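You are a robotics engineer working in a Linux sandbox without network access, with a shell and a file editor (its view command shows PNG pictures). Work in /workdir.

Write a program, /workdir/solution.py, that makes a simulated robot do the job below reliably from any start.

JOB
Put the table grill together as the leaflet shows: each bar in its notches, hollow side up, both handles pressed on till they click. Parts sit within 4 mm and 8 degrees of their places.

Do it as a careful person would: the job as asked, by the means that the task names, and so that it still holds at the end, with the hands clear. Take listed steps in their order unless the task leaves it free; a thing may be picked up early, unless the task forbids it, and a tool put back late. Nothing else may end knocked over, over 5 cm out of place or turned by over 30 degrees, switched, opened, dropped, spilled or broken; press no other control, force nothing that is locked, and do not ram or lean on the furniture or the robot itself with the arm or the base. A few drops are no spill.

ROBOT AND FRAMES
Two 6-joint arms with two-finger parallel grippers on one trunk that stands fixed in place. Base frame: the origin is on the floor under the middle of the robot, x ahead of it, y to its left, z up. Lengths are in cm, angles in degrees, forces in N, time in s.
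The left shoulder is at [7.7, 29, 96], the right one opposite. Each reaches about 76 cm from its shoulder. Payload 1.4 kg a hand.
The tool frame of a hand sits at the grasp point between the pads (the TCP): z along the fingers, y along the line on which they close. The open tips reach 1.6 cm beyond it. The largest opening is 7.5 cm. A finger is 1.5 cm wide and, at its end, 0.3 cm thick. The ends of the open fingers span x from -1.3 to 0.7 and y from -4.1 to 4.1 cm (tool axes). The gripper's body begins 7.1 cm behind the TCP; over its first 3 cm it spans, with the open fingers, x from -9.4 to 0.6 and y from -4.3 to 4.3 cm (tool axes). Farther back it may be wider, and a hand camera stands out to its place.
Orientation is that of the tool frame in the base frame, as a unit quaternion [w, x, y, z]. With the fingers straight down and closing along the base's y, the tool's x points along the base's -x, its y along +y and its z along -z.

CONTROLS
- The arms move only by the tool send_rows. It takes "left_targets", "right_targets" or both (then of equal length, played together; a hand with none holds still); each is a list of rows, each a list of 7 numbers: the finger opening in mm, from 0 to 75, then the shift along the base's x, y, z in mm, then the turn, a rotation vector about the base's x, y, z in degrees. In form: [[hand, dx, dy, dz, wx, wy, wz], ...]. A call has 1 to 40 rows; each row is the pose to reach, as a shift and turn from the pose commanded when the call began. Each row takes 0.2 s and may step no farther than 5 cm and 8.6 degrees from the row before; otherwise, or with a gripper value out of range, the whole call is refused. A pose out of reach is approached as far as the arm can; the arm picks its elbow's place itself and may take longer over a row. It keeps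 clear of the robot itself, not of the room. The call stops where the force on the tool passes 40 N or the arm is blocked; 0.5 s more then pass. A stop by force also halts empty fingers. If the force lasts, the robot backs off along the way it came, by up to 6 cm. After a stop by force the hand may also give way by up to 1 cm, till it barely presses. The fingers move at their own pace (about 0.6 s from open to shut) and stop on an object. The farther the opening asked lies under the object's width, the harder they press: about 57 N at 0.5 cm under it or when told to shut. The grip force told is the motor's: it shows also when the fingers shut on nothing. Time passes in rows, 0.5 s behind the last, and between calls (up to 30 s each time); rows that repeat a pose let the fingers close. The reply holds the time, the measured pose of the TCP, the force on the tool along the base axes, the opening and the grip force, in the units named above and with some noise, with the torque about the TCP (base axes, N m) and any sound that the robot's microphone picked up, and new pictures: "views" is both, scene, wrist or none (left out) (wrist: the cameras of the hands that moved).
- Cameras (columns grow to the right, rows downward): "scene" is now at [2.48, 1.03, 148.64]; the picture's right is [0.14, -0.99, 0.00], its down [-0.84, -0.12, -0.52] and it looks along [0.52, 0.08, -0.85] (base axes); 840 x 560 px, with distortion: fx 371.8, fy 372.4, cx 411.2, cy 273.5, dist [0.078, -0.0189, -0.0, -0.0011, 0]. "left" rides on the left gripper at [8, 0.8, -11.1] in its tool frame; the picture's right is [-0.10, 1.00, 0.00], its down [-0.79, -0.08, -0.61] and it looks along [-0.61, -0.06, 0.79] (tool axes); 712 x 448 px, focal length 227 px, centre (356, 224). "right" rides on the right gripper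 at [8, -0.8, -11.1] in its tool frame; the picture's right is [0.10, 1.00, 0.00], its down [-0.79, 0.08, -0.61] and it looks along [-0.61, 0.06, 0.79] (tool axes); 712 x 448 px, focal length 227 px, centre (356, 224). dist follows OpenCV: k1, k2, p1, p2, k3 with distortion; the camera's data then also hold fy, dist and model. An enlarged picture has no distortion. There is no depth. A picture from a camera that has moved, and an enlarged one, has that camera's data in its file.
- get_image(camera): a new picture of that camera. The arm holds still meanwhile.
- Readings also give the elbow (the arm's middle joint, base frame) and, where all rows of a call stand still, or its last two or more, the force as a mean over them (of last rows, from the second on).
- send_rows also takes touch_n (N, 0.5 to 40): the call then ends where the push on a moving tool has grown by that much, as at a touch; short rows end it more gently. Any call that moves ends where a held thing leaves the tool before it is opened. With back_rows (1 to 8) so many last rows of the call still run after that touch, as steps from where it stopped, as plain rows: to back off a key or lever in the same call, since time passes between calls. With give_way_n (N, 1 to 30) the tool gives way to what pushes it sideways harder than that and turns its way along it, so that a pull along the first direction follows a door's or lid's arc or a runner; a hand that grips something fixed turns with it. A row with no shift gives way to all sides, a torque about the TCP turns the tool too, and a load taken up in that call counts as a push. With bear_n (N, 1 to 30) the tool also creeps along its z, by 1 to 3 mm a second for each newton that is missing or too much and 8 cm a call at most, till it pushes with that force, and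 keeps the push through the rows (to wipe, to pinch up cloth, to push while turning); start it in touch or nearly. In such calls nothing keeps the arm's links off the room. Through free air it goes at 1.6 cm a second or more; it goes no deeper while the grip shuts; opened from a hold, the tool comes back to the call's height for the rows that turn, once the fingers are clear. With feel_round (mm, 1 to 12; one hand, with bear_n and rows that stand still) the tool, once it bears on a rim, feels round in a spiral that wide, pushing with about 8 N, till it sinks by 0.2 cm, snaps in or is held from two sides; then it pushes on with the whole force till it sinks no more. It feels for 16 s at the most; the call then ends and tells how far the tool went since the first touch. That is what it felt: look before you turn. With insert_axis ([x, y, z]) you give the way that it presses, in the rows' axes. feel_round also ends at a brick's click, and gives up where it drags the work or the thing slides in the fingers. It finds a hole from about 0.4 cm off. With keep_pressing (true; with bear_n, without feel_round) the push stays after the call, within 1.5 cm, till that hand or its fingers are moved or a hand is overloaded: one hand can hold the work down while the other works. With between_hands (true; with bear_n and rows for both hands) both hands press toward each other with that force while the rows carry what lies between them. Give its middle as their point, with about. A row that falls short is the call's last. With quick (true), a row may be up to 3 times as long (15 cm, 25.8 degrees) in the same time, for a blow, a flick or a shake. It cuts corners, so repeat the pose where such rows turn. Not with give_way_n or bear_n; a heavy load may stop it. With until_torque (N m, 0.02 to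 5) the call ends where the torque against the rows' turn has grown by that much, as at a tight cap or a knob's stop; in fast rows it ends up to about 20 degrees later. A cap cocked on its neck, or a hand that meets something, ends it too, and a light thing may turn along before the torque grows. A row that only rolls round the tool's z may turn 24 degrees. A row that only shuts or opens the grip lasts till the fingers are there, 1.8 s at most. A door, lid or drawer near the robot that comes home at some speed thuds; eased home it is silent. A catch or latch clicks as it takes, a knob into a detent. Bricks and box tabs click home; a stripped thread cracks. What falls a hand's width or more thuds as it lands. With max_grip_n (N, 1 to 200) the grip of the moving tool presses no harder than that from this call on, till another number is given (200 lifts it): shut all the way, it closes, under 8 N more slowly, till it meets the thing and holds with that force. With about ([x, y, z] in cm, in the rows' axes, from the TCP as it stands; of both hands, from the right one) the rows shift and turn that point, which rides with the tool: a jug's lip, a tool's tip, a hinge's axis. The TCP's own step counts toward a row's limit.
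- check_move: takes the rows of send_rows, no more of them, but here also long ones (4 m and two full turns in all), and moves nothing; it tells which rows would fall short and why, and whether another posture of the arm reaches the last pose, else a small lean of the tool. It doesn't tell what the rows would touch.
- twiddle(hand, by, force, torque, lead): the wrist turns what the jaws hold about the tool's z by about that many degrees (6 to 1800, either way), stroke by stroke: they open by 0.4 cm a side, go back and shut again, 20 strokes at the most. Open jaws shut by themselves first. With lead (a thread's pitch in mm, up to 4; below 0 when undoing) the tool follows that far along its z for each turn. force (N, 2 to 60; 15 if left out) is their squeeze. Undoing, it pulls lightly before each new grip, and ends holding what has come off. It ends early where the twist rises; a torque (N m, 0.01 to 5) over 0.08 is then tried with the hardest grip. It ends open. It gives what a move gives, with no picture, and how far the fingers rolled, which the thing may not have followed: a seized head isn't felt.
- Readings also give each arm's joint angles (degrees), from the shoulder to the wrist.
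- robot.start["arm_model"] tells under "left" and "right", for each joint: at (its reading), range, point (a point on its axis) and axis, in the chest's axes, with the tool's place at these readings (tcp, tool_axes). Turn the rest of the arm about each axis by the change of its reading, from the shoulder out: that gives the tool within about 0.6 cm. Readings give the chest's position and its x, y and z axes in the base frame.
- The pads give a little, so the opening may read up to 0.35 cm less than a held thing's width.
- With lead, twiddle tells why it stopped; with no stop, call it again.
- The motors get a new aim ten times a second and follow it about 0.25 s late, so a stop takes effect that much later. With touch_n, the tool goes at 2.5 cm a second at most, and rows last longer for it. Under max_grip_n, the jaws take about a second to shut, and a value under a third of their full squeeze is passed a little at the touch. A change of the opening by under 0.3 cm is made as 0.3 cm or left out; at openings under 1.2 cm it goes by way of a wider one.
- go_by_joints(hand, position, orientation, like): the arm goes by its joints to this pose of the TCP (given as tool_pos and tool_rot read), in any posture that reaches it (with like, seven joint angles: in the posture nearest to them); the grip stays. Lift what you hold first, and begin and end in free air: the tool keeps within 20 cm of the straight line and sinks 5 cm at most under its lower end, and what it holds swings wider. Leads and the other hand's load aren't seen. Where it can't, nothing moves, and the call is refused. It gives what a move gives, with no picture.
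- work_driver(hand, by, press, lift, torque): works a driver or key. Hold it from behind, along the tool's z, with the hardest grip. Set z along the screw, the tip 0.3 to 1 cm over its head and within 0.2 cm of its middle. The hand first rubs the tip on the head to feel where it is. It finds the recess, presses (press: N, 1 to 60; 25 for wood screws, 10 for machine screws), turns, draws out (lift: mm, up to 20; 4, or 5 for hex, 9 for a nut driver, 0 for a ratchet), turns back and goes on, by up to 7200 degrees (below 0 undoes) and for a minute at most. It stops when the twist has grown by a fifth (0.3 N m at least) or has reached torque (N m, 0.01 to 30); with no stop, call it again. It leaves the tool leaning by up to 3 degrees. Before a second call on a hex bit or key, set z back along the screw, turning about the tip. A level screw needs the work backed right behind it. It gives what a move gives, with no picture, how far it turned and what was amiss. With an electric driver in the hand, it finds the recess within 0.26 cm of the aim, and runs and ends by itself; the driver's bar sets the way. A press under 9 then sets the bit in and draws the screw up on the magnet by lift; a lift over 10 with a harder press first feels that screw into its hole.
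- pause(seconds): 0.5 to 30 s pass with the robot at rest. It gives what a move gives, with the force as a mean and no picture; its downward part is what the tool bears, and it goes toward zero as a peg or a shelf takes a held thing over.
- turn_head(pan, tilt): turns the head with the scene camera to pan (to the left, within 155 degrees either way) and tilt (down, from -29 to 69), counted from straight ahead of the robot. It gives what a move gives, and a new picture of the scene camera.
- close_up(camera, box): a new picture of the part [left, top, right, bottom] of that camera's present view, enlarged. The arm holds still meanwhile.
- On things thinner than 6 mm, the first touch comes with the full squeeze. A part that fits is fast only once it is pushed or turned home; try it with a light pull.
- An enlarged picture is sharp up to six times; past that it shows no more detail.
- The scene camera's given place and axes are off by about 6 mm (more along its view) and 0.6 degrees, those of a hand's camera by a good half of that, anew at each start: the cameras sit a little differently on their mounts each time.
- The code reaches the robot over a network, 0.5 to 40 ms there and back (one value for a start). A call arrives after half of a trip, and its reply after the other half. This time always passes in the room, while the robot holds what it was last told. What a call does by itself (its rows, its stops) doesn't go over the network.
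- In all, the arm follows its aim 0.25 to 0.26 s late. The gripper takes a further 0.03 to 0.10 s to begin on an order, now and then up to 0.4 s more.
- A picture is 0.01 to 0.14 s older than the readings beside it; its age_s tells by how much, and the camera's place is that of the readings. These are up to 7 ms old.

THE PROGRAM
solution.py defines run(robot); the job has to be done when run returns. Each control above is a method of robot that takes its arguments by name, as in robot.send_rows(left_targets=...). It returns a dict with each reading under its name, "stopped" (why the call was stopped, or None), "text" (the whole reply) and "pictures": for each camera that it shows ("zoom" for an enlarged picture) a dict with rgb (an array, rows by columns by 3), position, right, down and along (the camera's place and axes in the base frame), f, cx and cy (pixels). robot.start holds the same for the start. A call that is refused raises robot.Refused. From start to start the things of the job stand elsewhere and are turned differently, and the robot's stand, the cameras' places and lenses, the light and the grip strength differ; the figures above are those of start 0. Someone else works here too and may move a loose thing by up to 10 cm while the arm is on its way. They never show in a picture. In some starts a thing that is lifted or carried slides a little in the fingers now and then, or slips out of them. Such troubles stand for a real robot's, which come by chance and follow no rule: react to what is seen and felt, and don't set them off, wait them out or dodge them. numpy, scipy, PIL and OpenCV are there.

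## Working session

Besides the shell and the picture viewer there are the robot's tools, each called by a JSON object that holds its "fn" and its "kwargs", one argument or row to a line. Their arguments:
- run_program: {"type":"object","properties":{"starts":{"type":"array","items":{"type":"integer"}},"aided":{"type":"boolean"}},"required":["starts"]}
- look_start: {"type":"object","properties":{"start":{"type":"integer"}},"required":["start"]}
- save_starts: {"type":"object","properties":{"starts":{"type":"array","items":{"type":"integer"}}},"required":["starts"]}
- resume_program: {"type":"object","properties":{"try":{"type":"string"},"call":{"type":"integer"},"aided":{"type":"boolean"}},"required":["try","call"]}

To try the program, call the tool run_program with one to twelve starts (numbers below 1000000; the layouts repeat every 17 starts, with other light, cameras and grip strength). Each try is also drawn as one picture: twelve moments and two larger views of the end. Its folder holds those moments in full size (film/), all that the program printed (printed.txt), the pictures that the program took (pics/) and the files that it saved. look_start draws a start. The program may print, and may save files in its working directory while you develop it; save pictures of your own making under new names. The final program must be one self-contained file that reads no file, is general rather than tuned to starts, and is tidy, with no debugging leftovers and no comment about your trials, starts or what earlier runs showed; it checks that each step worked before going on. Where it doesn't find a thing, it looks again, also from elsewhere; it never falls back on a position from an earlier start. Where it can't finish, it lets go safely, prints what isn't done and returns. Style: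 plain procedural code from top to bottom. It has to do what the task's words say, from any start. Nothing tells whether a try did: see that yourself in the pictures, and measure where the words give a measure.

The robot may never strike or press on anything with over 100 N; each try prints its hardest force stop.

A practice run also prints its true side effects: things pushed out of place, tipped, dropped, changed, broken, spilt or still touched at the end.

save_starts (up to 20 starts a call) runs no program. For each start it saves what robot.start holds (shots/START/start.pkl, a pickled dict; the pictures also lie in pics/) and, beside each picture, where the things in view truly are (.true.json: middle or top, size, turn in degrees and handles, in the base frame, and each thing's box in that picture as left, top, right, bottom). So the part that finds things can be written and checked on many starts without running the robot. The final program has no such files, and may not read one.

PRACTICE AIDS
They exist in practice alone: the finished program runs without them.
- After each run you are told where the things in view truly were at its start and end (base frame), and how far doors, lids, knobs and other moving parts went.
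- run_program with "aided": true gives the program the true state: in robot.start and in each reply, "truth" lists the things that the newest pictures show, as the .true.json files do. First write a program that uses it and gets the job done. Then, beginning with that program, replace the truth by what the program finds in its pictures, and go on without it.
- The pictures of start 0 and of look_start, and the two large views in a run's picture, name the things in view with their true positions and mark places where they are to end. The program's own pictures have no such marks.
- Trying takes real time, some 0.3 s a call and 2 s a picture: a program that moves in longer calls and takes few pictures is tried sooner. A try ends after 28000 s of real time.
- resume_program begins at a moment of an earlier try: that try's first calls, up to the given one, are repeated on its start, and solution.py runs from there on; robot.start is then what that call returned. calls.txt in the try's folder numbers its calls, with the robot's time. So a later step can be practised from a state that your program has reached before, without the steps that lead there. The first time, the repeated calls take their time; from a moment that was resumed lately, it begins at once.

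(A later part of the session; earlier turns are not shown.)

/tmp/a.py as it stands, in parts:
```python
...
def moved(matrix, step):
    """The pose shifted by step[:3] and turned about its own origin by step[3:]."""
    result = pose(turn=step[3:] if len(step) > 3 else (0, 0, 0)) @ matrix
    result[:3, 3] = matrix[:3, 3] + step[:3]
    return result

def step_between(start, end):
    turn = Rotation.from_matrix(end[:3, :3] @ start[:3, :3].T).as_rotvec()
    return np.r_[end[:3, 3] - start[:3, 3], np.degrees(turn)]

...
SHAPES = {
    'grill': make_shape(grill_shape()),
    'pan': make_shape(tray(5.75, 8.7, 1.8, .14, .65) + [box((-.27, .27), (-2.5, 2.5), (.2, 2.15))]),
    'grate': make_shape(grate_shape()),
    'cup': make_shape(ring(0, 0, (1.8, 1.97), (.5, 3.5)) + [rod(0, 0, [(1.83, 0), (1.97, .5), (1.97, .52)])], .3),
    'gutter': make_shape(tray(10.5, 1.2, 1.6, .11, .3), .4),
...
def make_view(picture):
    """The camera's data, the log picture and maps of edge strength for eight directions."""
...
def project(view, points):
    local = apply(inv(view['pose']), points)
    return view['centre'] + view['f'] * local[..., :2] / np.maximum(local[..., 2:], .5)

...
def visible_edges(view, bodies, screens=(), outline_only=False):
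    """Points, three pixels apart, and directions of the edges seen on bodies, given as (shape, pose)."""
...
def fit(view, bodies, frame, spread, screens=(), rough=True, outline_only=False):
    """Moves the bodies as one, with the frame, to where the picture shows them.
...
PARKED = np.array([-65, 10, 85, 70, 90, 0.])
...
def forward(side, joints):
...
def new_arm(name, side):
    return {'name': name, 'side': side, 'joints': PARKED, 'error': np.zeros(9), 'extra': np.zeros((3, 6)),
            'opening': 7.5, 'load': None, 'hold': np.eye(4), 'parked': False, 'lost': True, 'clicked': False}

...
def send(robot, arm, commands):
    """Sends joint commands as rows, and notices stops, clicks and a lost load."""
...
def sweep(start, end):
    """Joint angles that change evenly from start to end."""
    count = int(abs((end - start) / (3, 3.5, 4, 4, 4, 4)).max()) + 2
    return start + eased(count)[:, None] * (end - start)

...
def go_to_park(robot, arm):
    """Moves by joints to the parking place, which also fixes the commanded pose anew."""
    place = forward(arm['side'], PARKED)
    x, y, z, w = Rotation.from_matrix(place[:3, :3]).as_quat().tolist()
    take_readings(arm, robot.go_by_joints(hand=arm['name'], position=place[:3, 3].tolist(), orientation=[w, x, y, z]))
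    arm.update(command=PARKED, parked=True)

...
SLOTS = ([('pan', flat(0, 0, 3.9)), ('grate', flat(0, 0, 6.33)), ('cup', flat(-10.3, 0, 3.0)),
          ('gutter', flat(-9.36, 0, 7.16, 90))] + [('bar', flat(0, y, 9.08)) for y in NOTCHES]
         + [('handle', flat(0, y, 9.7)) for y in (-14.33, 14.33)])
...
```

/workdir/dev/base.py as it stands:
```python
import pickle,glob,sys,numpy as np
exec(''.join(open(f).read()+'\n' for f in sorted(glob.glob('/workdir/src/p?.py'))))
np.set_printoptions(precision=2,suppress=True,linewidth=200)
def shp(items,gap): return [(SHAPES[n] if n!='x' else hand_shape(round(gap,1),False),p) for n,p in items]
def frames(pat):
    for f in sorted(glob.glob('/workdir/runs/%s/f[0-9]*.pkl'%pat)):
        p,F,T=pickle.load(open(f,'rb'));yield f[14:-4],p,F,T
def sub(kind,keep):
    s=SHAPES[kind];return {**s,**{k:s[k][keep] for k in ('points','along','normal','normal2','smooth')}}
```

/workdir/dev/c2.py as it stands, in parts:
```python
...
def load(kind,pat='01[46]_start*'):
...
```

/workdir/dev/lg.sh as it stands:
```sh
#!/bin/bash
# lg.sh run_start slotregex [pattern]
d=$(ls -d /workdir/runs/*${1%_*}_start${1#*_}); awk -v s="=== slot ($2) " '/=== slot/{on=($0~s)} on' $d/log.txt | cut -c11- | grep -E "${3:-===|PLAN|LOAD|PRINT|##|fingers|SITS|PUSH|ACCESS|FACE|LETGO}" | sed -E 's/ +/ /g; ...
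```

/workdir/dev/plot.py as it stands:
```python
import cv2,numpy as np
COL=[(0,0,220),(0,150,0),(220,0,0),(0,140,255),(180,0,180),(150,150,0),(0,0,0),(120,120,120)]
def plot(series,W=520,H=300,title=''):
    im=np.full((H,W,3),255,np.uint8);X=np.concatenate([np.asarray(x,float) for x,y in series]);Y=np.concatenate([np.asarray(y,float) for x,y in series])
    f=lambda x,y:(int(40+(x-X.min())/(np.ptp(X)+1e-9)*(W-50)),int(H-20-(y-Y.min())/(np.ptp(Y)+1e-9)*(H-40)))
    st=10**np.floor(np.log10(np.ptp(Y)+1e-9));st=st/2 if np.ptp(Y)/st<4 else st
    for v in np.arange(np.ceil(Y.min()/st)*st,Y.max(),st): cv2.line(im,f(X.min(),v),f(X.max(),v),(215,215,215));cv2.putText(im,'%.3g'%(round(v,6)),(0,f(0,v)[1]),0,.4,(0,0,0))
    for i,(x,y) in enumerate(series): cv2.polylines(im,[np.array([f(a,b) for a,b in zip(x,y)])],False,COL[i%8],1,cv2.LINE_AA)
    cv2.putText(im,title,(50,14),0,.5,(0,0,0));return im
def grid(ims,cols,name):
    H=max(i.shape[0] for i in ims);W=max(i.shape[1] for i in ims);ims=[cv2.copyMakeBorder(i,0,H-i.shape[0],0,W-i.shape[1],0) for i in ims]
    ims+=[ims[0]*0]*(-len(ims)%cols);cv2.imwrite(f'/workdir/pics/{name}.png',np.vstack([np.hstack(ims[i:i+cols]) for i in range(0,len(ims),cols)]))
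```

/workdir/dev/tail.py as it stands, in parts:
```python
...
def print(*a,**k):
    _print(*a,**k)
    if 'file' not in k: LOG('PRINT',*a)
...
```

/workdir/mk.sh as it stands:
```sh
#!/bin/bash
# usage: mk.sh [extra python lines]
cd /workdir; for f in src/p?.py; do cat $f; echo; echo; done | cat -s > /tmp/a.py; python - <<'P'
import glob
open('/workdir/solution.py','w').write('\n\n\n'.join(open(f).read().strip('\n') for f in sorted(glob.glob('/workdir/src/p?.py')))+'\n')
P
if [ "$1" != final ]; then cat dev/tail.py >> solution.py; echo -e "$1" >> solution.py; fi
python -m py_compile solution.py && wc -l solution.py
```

View /workdir/pics/o1.png

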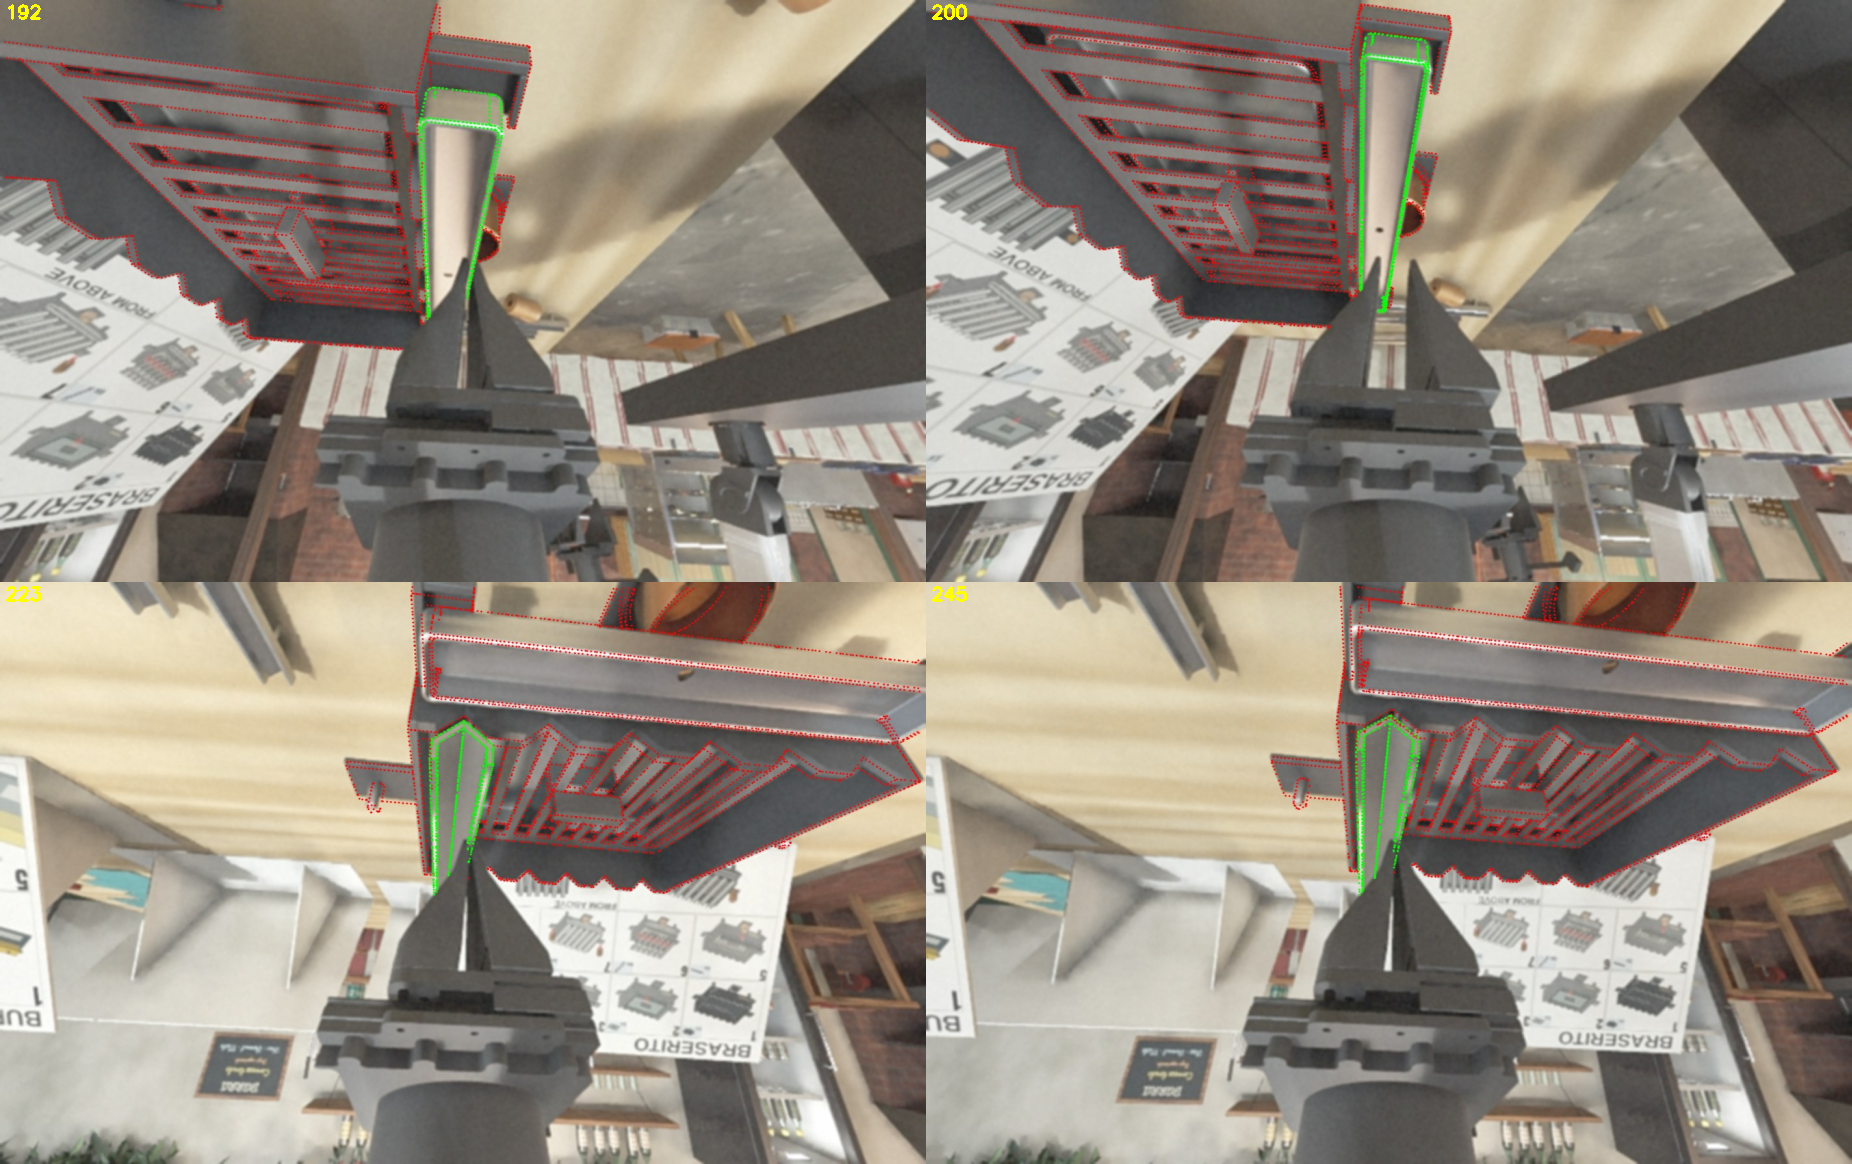

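```bash
cd /workdir; cat dev/v.py; ls runs/024_start27/pics | grep png | sed -n 50,100p | tr '\n' ' '; dev/lg.sh 024_27 '4' '.' | grep -E 'fit bar|LOAD|SITS|LOWER|PRINT|INSPECT|PLAN|===' | cut -c1-130 | head -75
```

```text
import sys,cv2,glob
from plot import grid
# usage: v.py run_start cols scale [x0,y0,x1,y1] n n n
d=glob.glob('/workdir/runs/*%s_start%s'%tuple(sys.argv[1].split('_')))[0];cols=int(sys.argv[2]);sc=float(sys.argv[3]);ims=[];crop=None
for a in sys.argv[4:]:
    if ',' in a: crop=list(map(int,a.split(',')));continue
    f=d+'/v%03d.jpg'%int(a) if a.isdigit() else glob.glob(d+'/pics/%03d_*.png'%int(a[1:]))[0] if a[0]=='p' else sorted(glob.glob(d+'/film/*'))[int(a[1:])]
    im=cv2.imread(f)
    if a[0]=='p' and im.shape[1]<900: im=cv2.resize((255*(im/255)**.65).astype('uint8'),None,fx=2,fy=2,interpolation=cv2.INTER_CUBIC)
    if crop: im=im[crop[1]:crop[3],crop[0]:crop[2]]
    im=cv2.resize(im,None,fx=sc,fy=sc,interpolation=cv2.INTER_AREA if sc<1 else cv2.INTER_CUBIC);cv2.putText(im,a,(5,18),0,.6,(0,255,255),2);ims.append(im)
grid(ims,cols,'o1')
189_right.png 192_right.png 197_right.png 203_scene.png 204_zoom.png 205_zoom.png 206_zoom.png 210_right.png 213_right.png 218_right.png 221_right.png 224_right.png 233_right.png 239_scene.png 240_zoom.png 241_zoom.png 242_zoom.png 245_right.png 247_right.png 253_right.png 256_right.png 258_right.png 265_right.png 270_right.png 275_right.png 281_right.png 297_scene.png 298_zoom.png 299_zoom.png 300_zoom.png 303_right.png 305_right.png 310_right.png 314_right.png 317_right.png 323_right.png 327_scene.png 328_zoom.png 329_zoom.png 332_right.png 334_right.png 338_right.png 340_right.png 343_right.png 350_right.png 354_scene.png 355_zoom.png 356_zoom.png 359_right.png 361_right.png 366_right.png === slot 4 bar call 207
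 INSPECT 208 bar [50. -39.3 74.06] roll 0 -> 0 None 1:217 0:209 -165:-10 179:-53 -103:-62 92:-116
PLAN bar 5.4 right (46.3 -39.0 77.0 y9 t31 l0) (58.8 -12.3 86.1 y-1 t30 l0) 
 v211 fit bar 1 0.36 374 [0.52 0.59 0. -0.07 -0.01 3.17]
 v211 fit bar 1 0.71 486 [-0.74 0.57 -0.03 0.11 -0.17 -1.13]
 v211 fit bar 1 0.68 410 [0.17 0.8 -0.46 1.8 3.41 -0.99]
 v213 fit bar 1 0.74 424 [0.01 -0.01 -0.02 -0.06 0.12 -0.06]
 v213 fit bar 1 0.74 424 [0. -0.01 -0.02 -0. 0.16 -0.08]
 v213 fit bar 1 0.75 415 [-0.05 -0.02 -0.12 -0.35 1.02 -0.04]
 v218 fit bar 1 0.73 320 [0.03 0.03 -0.02 -0.05 0.3 -0.09]
 v218 fit bar 1 0.72 318 [0.05 0.03 0.01 0.06 0.88 -0.1 ]
 LOAD 218 est [-12.25 -34.64 2.68] tilt 2 slid 0.1 0
 v221 fit bar 1 0.78 319 [0.04 -0. -0.09 -0.07 0.32 -0.07]
 v221 fit bar 1 0.78 320 [0.06 -0. -0.12 -0.13 0.52 -0.05]
 LOAD 221 est [-0.18 -8.93 13.33] tilt 1 slid 0.1 0
 v223 fit bar 1 0.78 321 [0.02 -0.01 -0.06 -0.06 0.22 0.06]
 v223 fit bar 1 0.76 327 [0.04 -0.01 -0.02 -0.16 0.94 0.15]
 LOAD 223 est [0.1 -9.05 11.1 ] tilt 0 slid 0.1 0
 LOWER False bar [0. 0.] [0.04 -0.08 1.13 -0.22 0.75 -0.22]
 v230 fit bar 1 0.74 329 [0.06 0. 0.01 -0.06 -0.84 0.02]
 v230 fit bar 1 0.74 330 [0.03 -0. -0.04 -0.1 -1.73 0.06]
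 LOAD 230 est [-0.01 -8.89 11.23] tilt 1 slid 0.0 1
 LOWER False bar [-0.22 0. ] [0.12 0.12 1.25 0.31 -0.24 0.04]
 v234 fit bar 1 0.73 334 [0.04 -0.01 -0.06 -0.23 -0.37 0.09]
 v234 fit bar 1 0.74 334 [0.04 -0.02 -0.1 -0.48 -0.6 0.19]
 LOAD 234 est [0.26 -9. 10.88] tilt 1 slid 0.1 0
 LOWER False bar [0.22 0. ] [0.19 -0.08 1.12 -0.17 -0.72 0. ]
 v239 fit bar 1 0.75 336 [-0.03 0. 0.03 0.09 -0.97 0.05]
 v239 fit bar 1 0.74 332 [-0.06 0.01 -0.04 0.12 -2.27 -0.02]
 LOAD 239 est [0.23 -8.65 11.07] tilt 3 slid 0.1 1
 LOWER False bar [0. 0.22] [0.1 0.23 1.04 -0.72 -1.73 -0.04]
 v245 fit bar 1 0.74 340 [0.03 -0. -0.03 -0.18 -0.41 -0.03]
 v245 fit bar 1 0.74 335 [0.02 -0. -0.08 -0.26 -0.88 -0.01]
 LOAD 245 est [0.21 -9.06 11.56] tilt 3 slid 0.0 0
 LOWER False bar [0. -0.22] [0.15 -0.23 0.72 0.72 -1.42 0. ]
PRINT the bar does not go down into its place
=== slot 4 bar call 261
 INSPECT 262 bar [50.68 -39.11 74.07] roll 0 -> 0 None 1:189 0:175 -166:-2 91:-65 -89:-94 -102:-98
PLAN bar 5.4 right (47.0 -38.7 77.0 y8 t45 l0) (58.9 -12.3 86.1 y-1 t44 l0) 
 v265 fit bar 1 0.24 358 [0.73 0.56 -0. -0.17 0.13 2.91]
 v265 fit bar 1 0.67 440 [-0.84 0.59 -0.05 -0.08 0.18 -0.97]
 v265 fit bar 1 0.64 433 [-0.96 0.6 -0.44 -0.9 2.89 -0.68]
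 v267 fit bar 1 0.61 369 [-0.04 -0.02 0. -0.11 0.23 -0.09]
 v267 fit bar 1 0.61 366 [-0.04 -0.01 0.01 -0.1 0.2 -0.05]
 v267 fit bar 1 0.62 368 [-0.1 -0.05 -0.09 -1.23 0.99 -0.03]
 v272 fit bar 1 0.58 249 [-0. 0.01 -0.01 0.01 0.57 0.09]
 v272 fit bar 1 0.58 250 [0.01 0.02 0. -0.03 0.74 0.06]
 LOAD 272 est [-11.93 -34.42 2.54] tilt 1 slid 0.0 1
 v275 fit bar 1 0.74 251 [0.03 0. -0.09 -0.22 -0.02 0.03]
 v275 fit bar 1 0.74 254 [0.05 -0. -0.1 -0.34 0.16 0.15]
 LOAD 275 est [-0.64 -9.46 11.65] tilt 0 slid 0.1 0
 v278 fit bar 1 0.77 256 [0.01 -0. -0.01 -0.05 0.23 0.06]
 v278 fit bar 1 0.76 251 [0.02 -0.01 -0. -0.16 0.41 0.14]
 LOAD 278 est [0.13 -8.92 11.15] tilt 1 slid 0.0 0
 LOWER True bar [0. 0.] [0.32 0.07 0.38 -0.15 -0.34 0.02]
 v284 fit bar 1 0.68 332 [0.57 -0.05 0.05 0.1 -0.15 -0.65]
 v284 fit bar 1 0.70 328 [0.58 -0.06 0.04 0.09 -0.17 -0.69]
 v284 fit bar 1 0.69 327 [0.56 -0.04 0.13 0.96 -0.57 -0.72]
 SITS False 284 bar est [0.57 -9.04 9.13] tilt 0 0.68 0.70 0.69
PRINT the bar does not sit as it should
 v290 fit bar 1 0.82 344 [0.22 -0.01 0.01 0.01 -0.14 0.54]
 v290 fit bar 1 0.82 342 [0.24 -0.01 0.01 0.01 -0.14 0.55]
 v290 fit bar 1 0.82 348 [0.19 -0.02 -0.01 -0.16 -0.98 0.68]
=== slot 4 bar call 290
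PLAN bar 5.5 right (59.4 -12.4 86.1 y-1 t44 l0) (58.6 -12.4 86.1 y-1 t44 l0) 
 v293 fit bar 1 0.69 387 [-0.12 0.01 -0.01 0.14 -0.01 -0.12]
 v293 fit bar 1 0.68 383 [-0.12 0.01 -0. 0.14 -0.07 -0.13]
 v293 fit bar 1 0.68 382 [-0.1 0.04 -0.02 1.24 -0.16 -0.15]
 v295 fit bar 1 0.71 361 [-0.11 -0.01 0. 0.06 -0.01 -0.29]
 v295 fit bar 1 0.71 367 [-0.11 -0.01 0.01 0.09 -0.05 -0.29]
 v295 fit bar 1 0.70 374 [-0.09 -0.01 0.04 0.35 -0.3 -0.31]
 v299 fit bar 1 0.76 260 [0.02 0.01 0.04 -0.1 -0.14 0.06]
 v299 fit bar 1 0.77 270 [0.03 0.01 0.04 -0.23 -0.02 0.14]
 LOAD 299 est [0.47 -9.16 11.46] tilt 2 slid 0.0 0
 v301 fit bar 1 0.77 264 [-0.01 -0. 0.03 -0.03 0.09 0.01]
```

```bash
cd /workdir; cat > /tmp/q.py <<'E'
exec(open('/workdir/dev/base.py').read())
def draw(v,b,scr,n):
    im=np.clip(np.exp(v['image'])-20,0,255);im=(255*(im/255)**.65).astype(np.uint8)[:,:,::-1];im=cv2.resize(im,None,fx=3,fy=3,interpolation=cv2.INTER_CUBIC)
    for u,w in project(v,visible_edges(v,b,scr)[:,:3]): cv2.circle(im,(int(round(((u+.5)*3-.5)*8)),int(round(((w+.5)*3-.5)*8))),7,(0,0,255),-1,cv2.LINE_AA,3)
    return im
ims=[]
for n in (200,221,223):
    p,F,T=pickle.load(open('/workdir/runs/024_start27/f%03d.pkl'%n,'rb'));v=make_view(p);f=F[0];cam=f['cam']@inv(f['out'])@f['cam'];v['pose']=cam
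    B=shp(f['bodies'],f['gap']);S=shp(f['screens'],f['gap']);G=B[0][1];names=[a for a,b in f['bodies']];print(n,names,f['score'])
    S=[(a,cam@inv(f['cam'])@b) if k!='gutter' else (a,b) for (a,b),(k,_) in zip(S,f['screens'])]
    gut=[b for b,k in zip(B,names) if k=='gutter'];core=[b for b,k in zip(B,names) if k!='gutter']
    fr,sc=fit(v,core,cam,(.5,.5,.5,1.5,1.5,1.5),S+gut);v['pose']=cam@inv(fr)@cam;print('  cam change',step_between(cam,v['pose']),sc)
    goal=G@SLOTS[3][1];S2=[s for s,(k,_) in zip(S,f['screens']) if k!='gutter']+core
    for st,sp in ((goal,(.3,.3,.03,.1,.1,2)),(goal,(.6,.6,.5,4,4,4)),(moved(goal,(0,0,.41,2.3,0,0)),(.3,.3,.03,.1,.1,2)),(moved(goal,(0,0,.41,-2.3,0,0)),(.3,.3,.03,.1,.1,2))):
        P,sc=fit(v,[(SHAPES['gutter'],st)],st,sp,S2);print('  ',step_between(goal,P),round(sc,3))
    if n!=221: ims.append(draw(v,core,S+gut,n)[:750,600:2136])
cv2.imwrite('/workdir/pics/o1.png',np.vstack(ims))
E
python /tmp/q.py; grep -h 'LOWER.*gutter' runs/02[034]_*/log.txt | cut -c12-90 | sed 's/  */ /g'
```

```text
200 ['grill', 'pan', 'grate', 'cup'] 0.7203843443834487
  cam change [ 0.01 -0.    0.    0.01  0.01  0.  ] 0.7239844008166944
   [ 0.06  0.06  0.   -0.01 -0.    0.23] 0.755
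   [ 0.04 -0.08  0.05 -1.19  0.68  0.09] 0.755
   [ 0.04  0.1   0.42  2.23 -0.    0.32] 0.726
   [ 0.05 -0.33  0.38 -2.24  0.01 -0.03] 0.739
221 ['grill', 'pan', 'grate', 'cup', 'gutter'] 0.6588577189220431
  cam change [ 0.44 -0.17  0.08 -0.02  0.43  0.69] 0.742765843003221
   [ 0.32 -0.36 -0.04  0.03 -0.16  1.11] 0.724
   [ 0.46 -0.5  -0.25  2.36 -1.63  2.25] 0.743
   [ 0.15 -0.59  0.29  2.18 -0.15  2.2 ] 0.624
   [ 0.11 -0.35  0.37 -2.34 -0.18 -0.07] 0.703
223 ['grill', 'pan', 'grate', 'cup', 'gutter'] 0.6528834519189985
  cam change [ 0.44 -0.13  0.09 -0.07  0.45  0.7 ] 0.7365139521983954
   [ 0.34 -0.35 -0.05  0.03 -0.17  1.22] 0.764
   [ 0.46 -0.52 -0.21  1.68 -1.18  2.09] 0.786
   [ 0.13 -0.47  0.3   2.23 -0.05  2.48] 0.663
   [ 0.1  -0.43  0.39 -2.27 -0.18 -0.04] 0.711
 LOWER True gutter [0. 0.] [-0.03 0.11 0.43 0.98 0.29 0.2 ]
 LOWER True gutter [0. 0.] [-0.08 -0.21 0.17 -1.12 0.09 -0.17]
 LOWER True gutter [0. 0.] [-0.01 -0.08 0.32 -0.06 -0.04 0.12]
 LOWER True gutter [0. 0.] [ 0.08 0.07 -0.02 -0.17 0.63 -0.19]
 LOWER True gutter [0. 0.] [ 0.14 -0.08 0.29 0.12 -0.15 -0.07]
 LOWER True gutter [0. 0.] [0.01 0.09 0.36 0.13 0.8 0.24]
 LOWER True gutter [0. 0.] [ 0.04 -0.05 -0.17 0.33 0.66 -0.03]
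 LOWER True gutter [0. 0.] [ 0. -0.08 -0.14 0.31 0.39 0.01]
 LOWER True gutter [0. 0.] [ 0.03 -0.03 0.23 -0.01 0.91 0.09]
 LOWER True gutter [0. 0.] [ 0.06 -0.06 0.03 -0.92 0.28 -0.17]
 LOWER True gutter [0. 0.] [ 0.11 -0.05 0.25 -0. 0.15 -0.17]
 LOWER True gutter [0. 0.] [-0.02 0.06 0.25 0.17 -0.02 0.11]
 LOWER True gutter [0. 0.] [ 0.04 -0. 0.14 0.48 0.52 0.03]
 LOWER True gutter [0. 0.] [ 0.02 -0.04 0.03 0.02 0.62 0.17]
 LOWER True gutter [0. 0.] [ 0.05 0. 0.05 -0.22 0.34 0. ]
 LOWER True gutter [0. 0.] [0.2 0.17 0.14 0.96 0.04 0.15]
 LOWER True gutter [0. 0.] [ 0.02 0.04 -0.07 0.16 0.99 0.01]
 LOWER True gutter [0. 0.] [ 0.13 -0.1 0.21 0.03 0.85 -0.08]
 LOWER True gutter [0. 0.] [-0.2 0.07 -0.16 0.15 0.64 -0.22]
 LOWER True gutter [0. 0.] [ 0.13 0.01 -0.05 0.18 -0. -0.02]
 LOWER True gutter [0. 0.] [ 0.02 -0.05 -0.02 -0.14 1.37 -0.04]
 LOWER True gutter [0. 0.] [ 0.05 -0.03 0.38 -0.12 0.78 0.11]
 LOWER True gutter [0. 0.] [ 0.02 -0.08 -0.05 0.69 0.71 -0.04]
 LOWER True gutter [0. 0.] [ 0.07 -0.06 0.11 -0.13 0.09 -0.19]
 LOWER True gutter [0. 0.] [ 0.03 -0.03 0.26 -0.87 0.15 -0.23]
```

View /workdir/pics/o1.png

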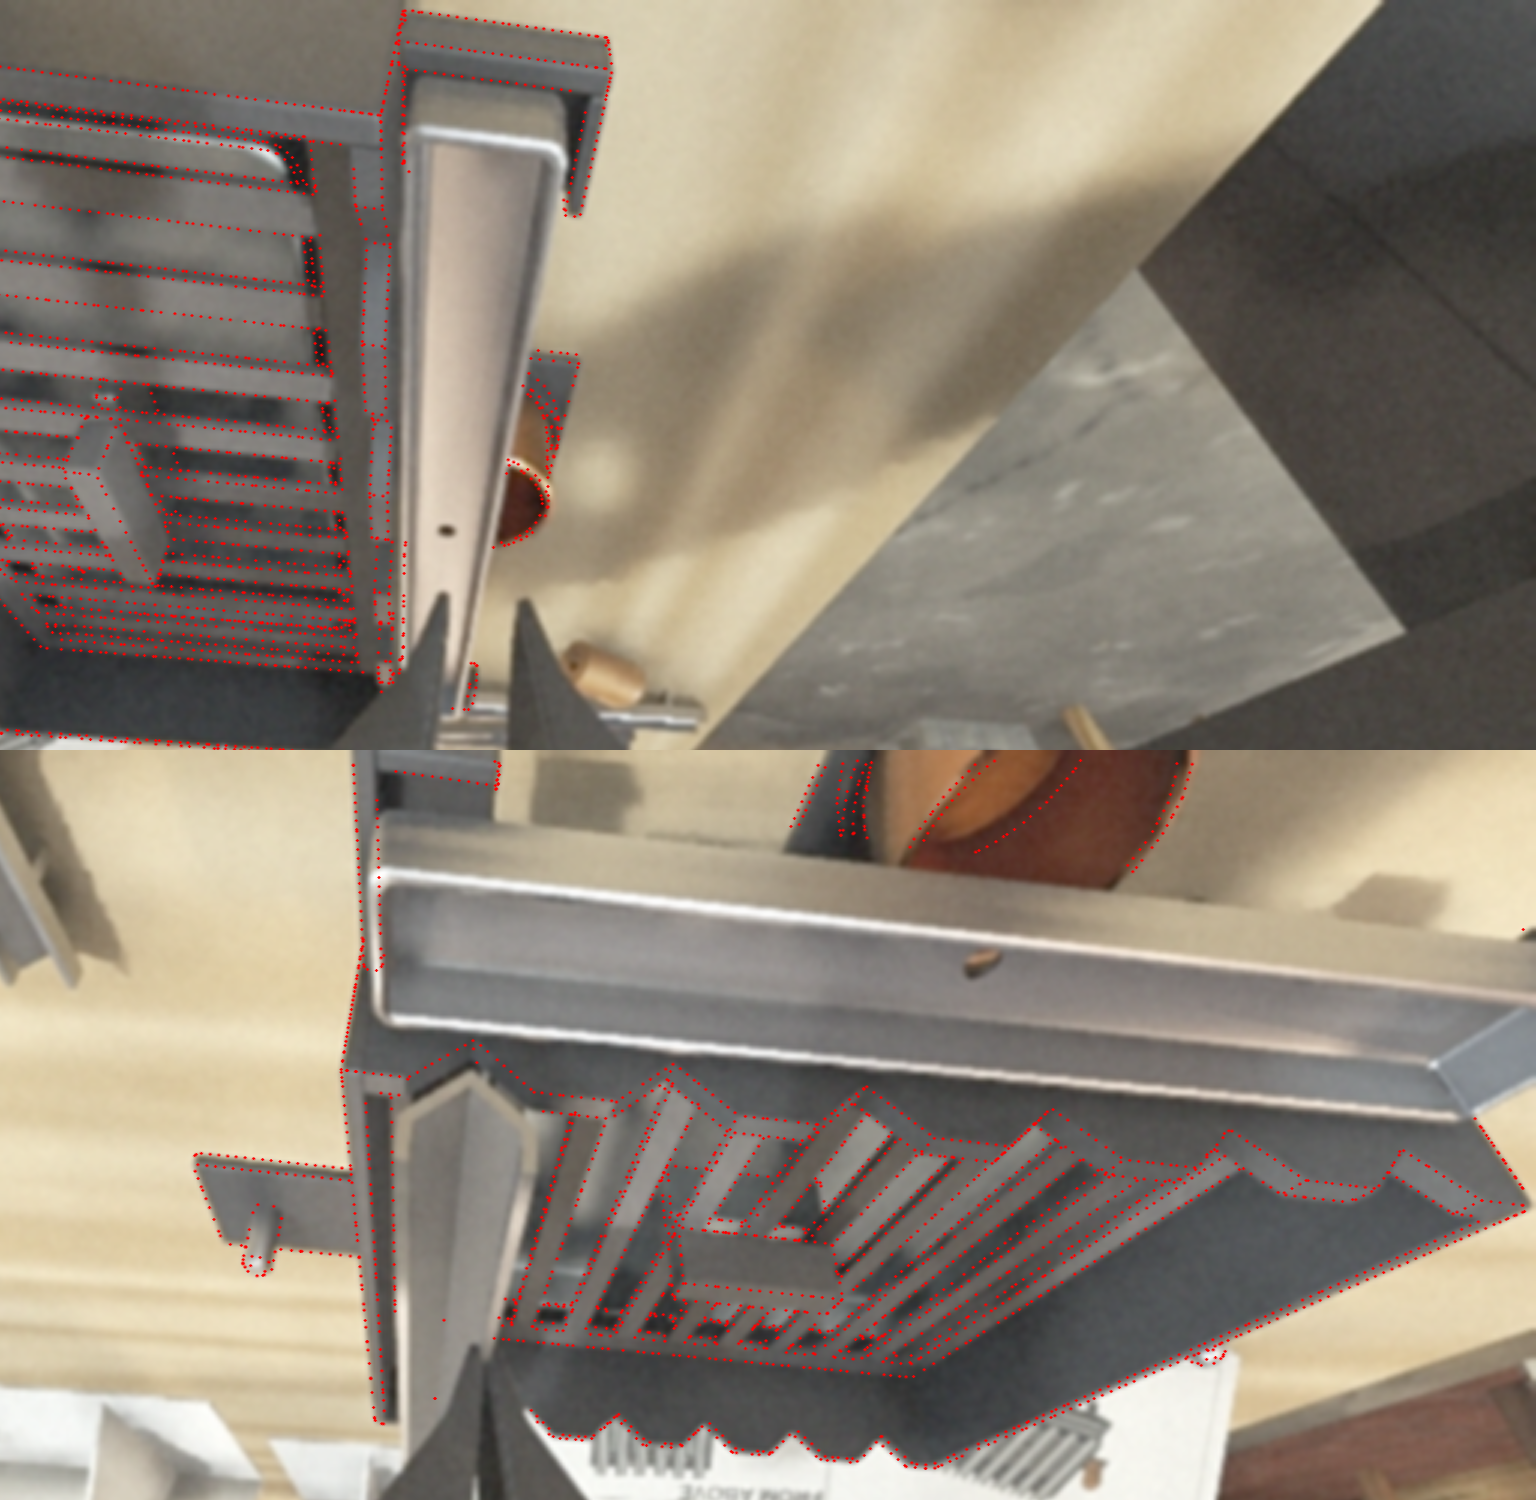

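```bash
cd /workdir; cat > dev/x_delta.py <<'E'
def run(robot):
    def offset(arm,tag):
        q=arm['command'];m=[]
        for s in (1,-1,1,-1):
            send(robot,arm,[q+s*3,q+s*3,q+s*2,q+s,q,q,q]);m.append(arm['motors'].copy())
        print(arm['name'],tag,step_between(forward(arm['side'],q),forward(arm['side'],np.mean(m,0))),'fric',(m[2]-m[3])/2)
    for arm in (new_arm('right',-1),):
        go_to_park(robot,arm);print(arm['motors']-PARKED);offset(arm,'first')
        go_to_park(robot,arm);offset(arm,'second')
        for d in ((.3,0,0,0,0,0),(2,-1,2,0,0,3),(10,5,-10,0,0,0)):
            send(robot,arm,[PARKED+d]*2);go_to_park(robot,arm);offset(arm,'from %s'%(d,))
        send(robot,arm,sweep(PARKED,np.array([0,20,80,60,90,0.])));offset(arm,'ahead')
        send(robot,arm,sweep(arm['command'],np.array([0,45,45,40,90,0.])));offset(arm,'far')
E
./mk.sh "$(cat dev/x_delta.py)"
```

```text
1630 solution.py
```

{"fn": "run_program", "kwargs": {
  "starts": [30,1]
}}

```text
start 30: the program ran to its end; ended at 75 s after 39 calls; force stops 0; side effects: none; picture: runs/025_start30/film.png
truly, at the start (base frame, cm): table grill middle [60.0, 0.0, 79.2], turned -90.0 degrees; ash pan middle [65.6, 27.9, 75.1], turned -83.0 degrees; coal grate middle [77.3, -31.8, 75.1], turned 88.0 degrees; grease cup middle [54.3, -38.9, 75.8], turned 134.0 degrees; grease gutter middle [38.3, -4.1, 74.8], turned -96.0 degrees; grill bar middle [45.9, 20.0, 75.0], turned -86.0 degrees; grill bar middle [44.5, 28.0, 75.0], turned -98.0 degrees; grill bar middle [50.7, 41.5, 75.0], turned -92.0 degrees; grill bar middle [44.4, -20.3, 75.0], turned -87.0 degrees; grill bar middle [46.2, -24.7, 75.0], turned -88.0 degrees; grill bar middle [53.8, -31.0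, 75.0], turned -90.0 degrees; wooden handle middle [45.1, -1.4, 75.5], turned -167.0 degrees; wooden handle middle [37.8, 12.3, 75.5], turned -130.0 degrees; long mixer tube middle [45.0, -47.0, 77.7], turned -90.0 degrees; short mixer tube middle [43.0, -55.0, 76.5], turned -90.0 degrees; brass jet middle [43.0, -63.0, 75.1], turned -90.0 degrees
truly, at the end (base frame, cm): table grill middle [60.0, 0.0, 79.2], turned -90.0 degrees; ash pan middle [65.6, 27.9, 75.1], turned -83.0 degrees; coal grate middle [77.3, -31.8, 75.1], turned 88.0 degrees; grease cup middle [54.3, -38.9, 75.8], turned 134.0 degrees; grease gutter middle [38.3, -4.1, 74.8], turned -96.0 degrees; grill bar middle [45.9, 20.0, 75.0], turned -86.0 degrees; grill bar middle [44.5, 28.0, 75.0], turned -98.0 degrees; grill bar middle [50.7, 41.5, 75.0], turned -92.0 degrees; grill bar middle [44.4, -20.3, 75.0], turned -87.0 degrees; grill bar middle [46.2, -24.7, 75.0], turned -88.0 degrees; grill bar middle [53.8, -31.0, 75.0], turned -90.0 degrees; wooden handle middle [45.1, -1.4, 75.5], turned -167.0 degrees; wooden handle middle [37.8, 12.3, 75.5], turned -130.0 degrees; long mixer tube middle [52.0, -52.0, 77.7], turned -90.0 degrees; long mixer tube middle [45.0, -47.0, 77.7], turned -90.0 degrees
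[ 0.12 -1.2   1.49  1.    0.39 -3.8 ]
right first [-0.02  0.1  -0.19  0.4   0.18  0.02] fric [0.36 0.99 0.99 0.71 0.6  0.6 ]
right second [-0.03  0.06 -0.14  0.22  0.12  0.02] fric [0.42 1.02 1.04 0.73 0.54 0.35]
right from (0.3, 0, 0, 0, 0, 0) [-0.03  0.02 -0.11  0.23  0.04 -0.02] fric [0.39 0.99 0.93 0.64 0.63 0.55]
right from (2, -1, 2, 0, 0, 3) [ 0.06  0.01 -0.11  0.12  0.07 -0.07] fric [0.43 0.9  0.97 0.62 0.58 0.5 ]
right from (10, 5, -10, 0, 0, 0) [ 0.   -0.01 -0.17  0.18  0.13 -0.07] fric [0.4  1.01 0.8  0.94 0.4  0.55]
right ahead [-0.04  0.01 -0.18  0.03  0.29  0.03] fric [0.29 1.47 0.54 1.02 0.55 0.55]
right far [-0.02 -0.03 -0.25 -0.06  0.26  0.06] fric [0.16 1.58 0.69 1.09 0.4  0.5 ]

start 1: the program ran to its end; ended at 76 s after 39 calls; force stops 0; side effects: none; picture: runs/025_start1/film.png
truly, at the start (base frame, cm): table grill middle [56.7, 10.3, 79.2], turned -88.0 degrees; ash pan middle [60.9, 40.4, 75.1], turned -85.0 degrees; coal grate middle [65.1, -22.0, 75.1], turned -68.0 degrees; grease cup middle [41.3, 2.7, 75.8], turned -82.0 degrees; grease gutter middle [34.6, 4.8, 74.8], turned -93.0 degrees; grill bar middle [42.5, 30.1, 75.0], turned -90.0 degrees; grill bar middle [43.2, 35.0, 75.0], turned -87.0 degrees; grill bar middle [42.4, 44.6, 75.0], turned 111.0 degrees; grill bar middle [42.2, -10.4, 75.0], turned -88.0 degrees; grill bar middle [40.2, -17.9, 75.0], turned -102.0 degrees; grill bar middle [43.5, -30.9, 75.0], turned 93.0 degrees; wooden handle middle [38.3, 22.1, 75.5], turned -87.0 degrees; wooden handle middle [40.8, 13.8, 75.5], turned 120.0 degrees; long mixer tube middle [40.0, -37.0, 77.7], turned -90.0 degrees; short mixer tube middle [38.0, -45.0, 76.5], turned -90.0 degrees; long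 mixer tube middle [47.0, -42.0, 77.7], turned -90.0 degrees
truly, at the end (base frame, cm): table grill middle [56.7, 10.3, 79.2], turned -88.0 degrees; ash pan middle [60.9, 40.4, 75.1], turned -85.0 degrees; coal grate middle [65.1, -22.0, 75.1], turned -68.0 degrees; grease cup middle [41.3, 2.7, 75.8], turned -82.0 degrees; grease gutter middle [34.6, 4.8, 74.8], turned -93.0 degrees; grill bar middle [42.5, 30.1, 75.0], turned -90.0 degrees; grill bar middle [43.2, 35.0, 75.0], turned -87.0 degrees; grill bar middle [42.4, 44.6, 75.0], turned 111.0 degrees; grill bar middle [42.2, -10.4, 75.0], turned -88.0 degrees; grill bar middle [40.2, -17.9, 75.0], turned -102.0 degrees; grill bar middle [43.5, -30.9, 75.0], turned 93.0 degrees; wooden handle middle [38.3, 22.1, 75.5], turned -87.0 degrees; wooden handle middle [40.8, 13.8, 75.5], turned 120.0 degrees; long mixer tube middle [47.0, -42.0, 77.7], turned -90.0 degrees; long mixer tube middle [40.0, -37.0, 77.7], turned -90.0 degrees; leaflet middle [98.1, -36.0, 87.3], turned 90.0 degrees
[ 0.38  1.31 -0.2   0.99  0.61  1.5 ]
right first [-0.03  0.03 -0.17  0.3   0.14  0.07] fric [0.36 1.06 0.66 0.96 0.45 0.6 ]
right second [-0.03  0.03 -0.14  0.22  0.29 -0.  ] fric [0.38 1.06 0.64 0.74 0.66 0.7 ]
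right from (0.3, 0, 0, 0, 0, 0) [-0.03  0.02 -0.14  0.19  0.18 -0.12] fric [0.5  1.18 0.67 0.85 0.75 0.75]
right from (2, -1, 2, 0, 0, 3) [ 0.01  0.01 -0.13  0.17  0.22 -0.05] fric [0.38 1.12 0.64 0.88 0.56 0.5 ]
right from (10, 5, -10, 0, 0, 0) [-0.01  0.02 -0.13  0.25  0.1   0.04] fric [0.26 0.95 0.83 0.88 0.35 0.5 ]
right ahead [-0.03 -0.06 -0.12 -0.07  0.14 -0.07] fric [0.36 1.17 0.79 0.73 0.49 0.7 ]
right far [-0.02 -0.04 -0.47 -0.06  0.49 -0.02] fric [0.19 1.64 0.54 1.17 0.6  0.65]
```

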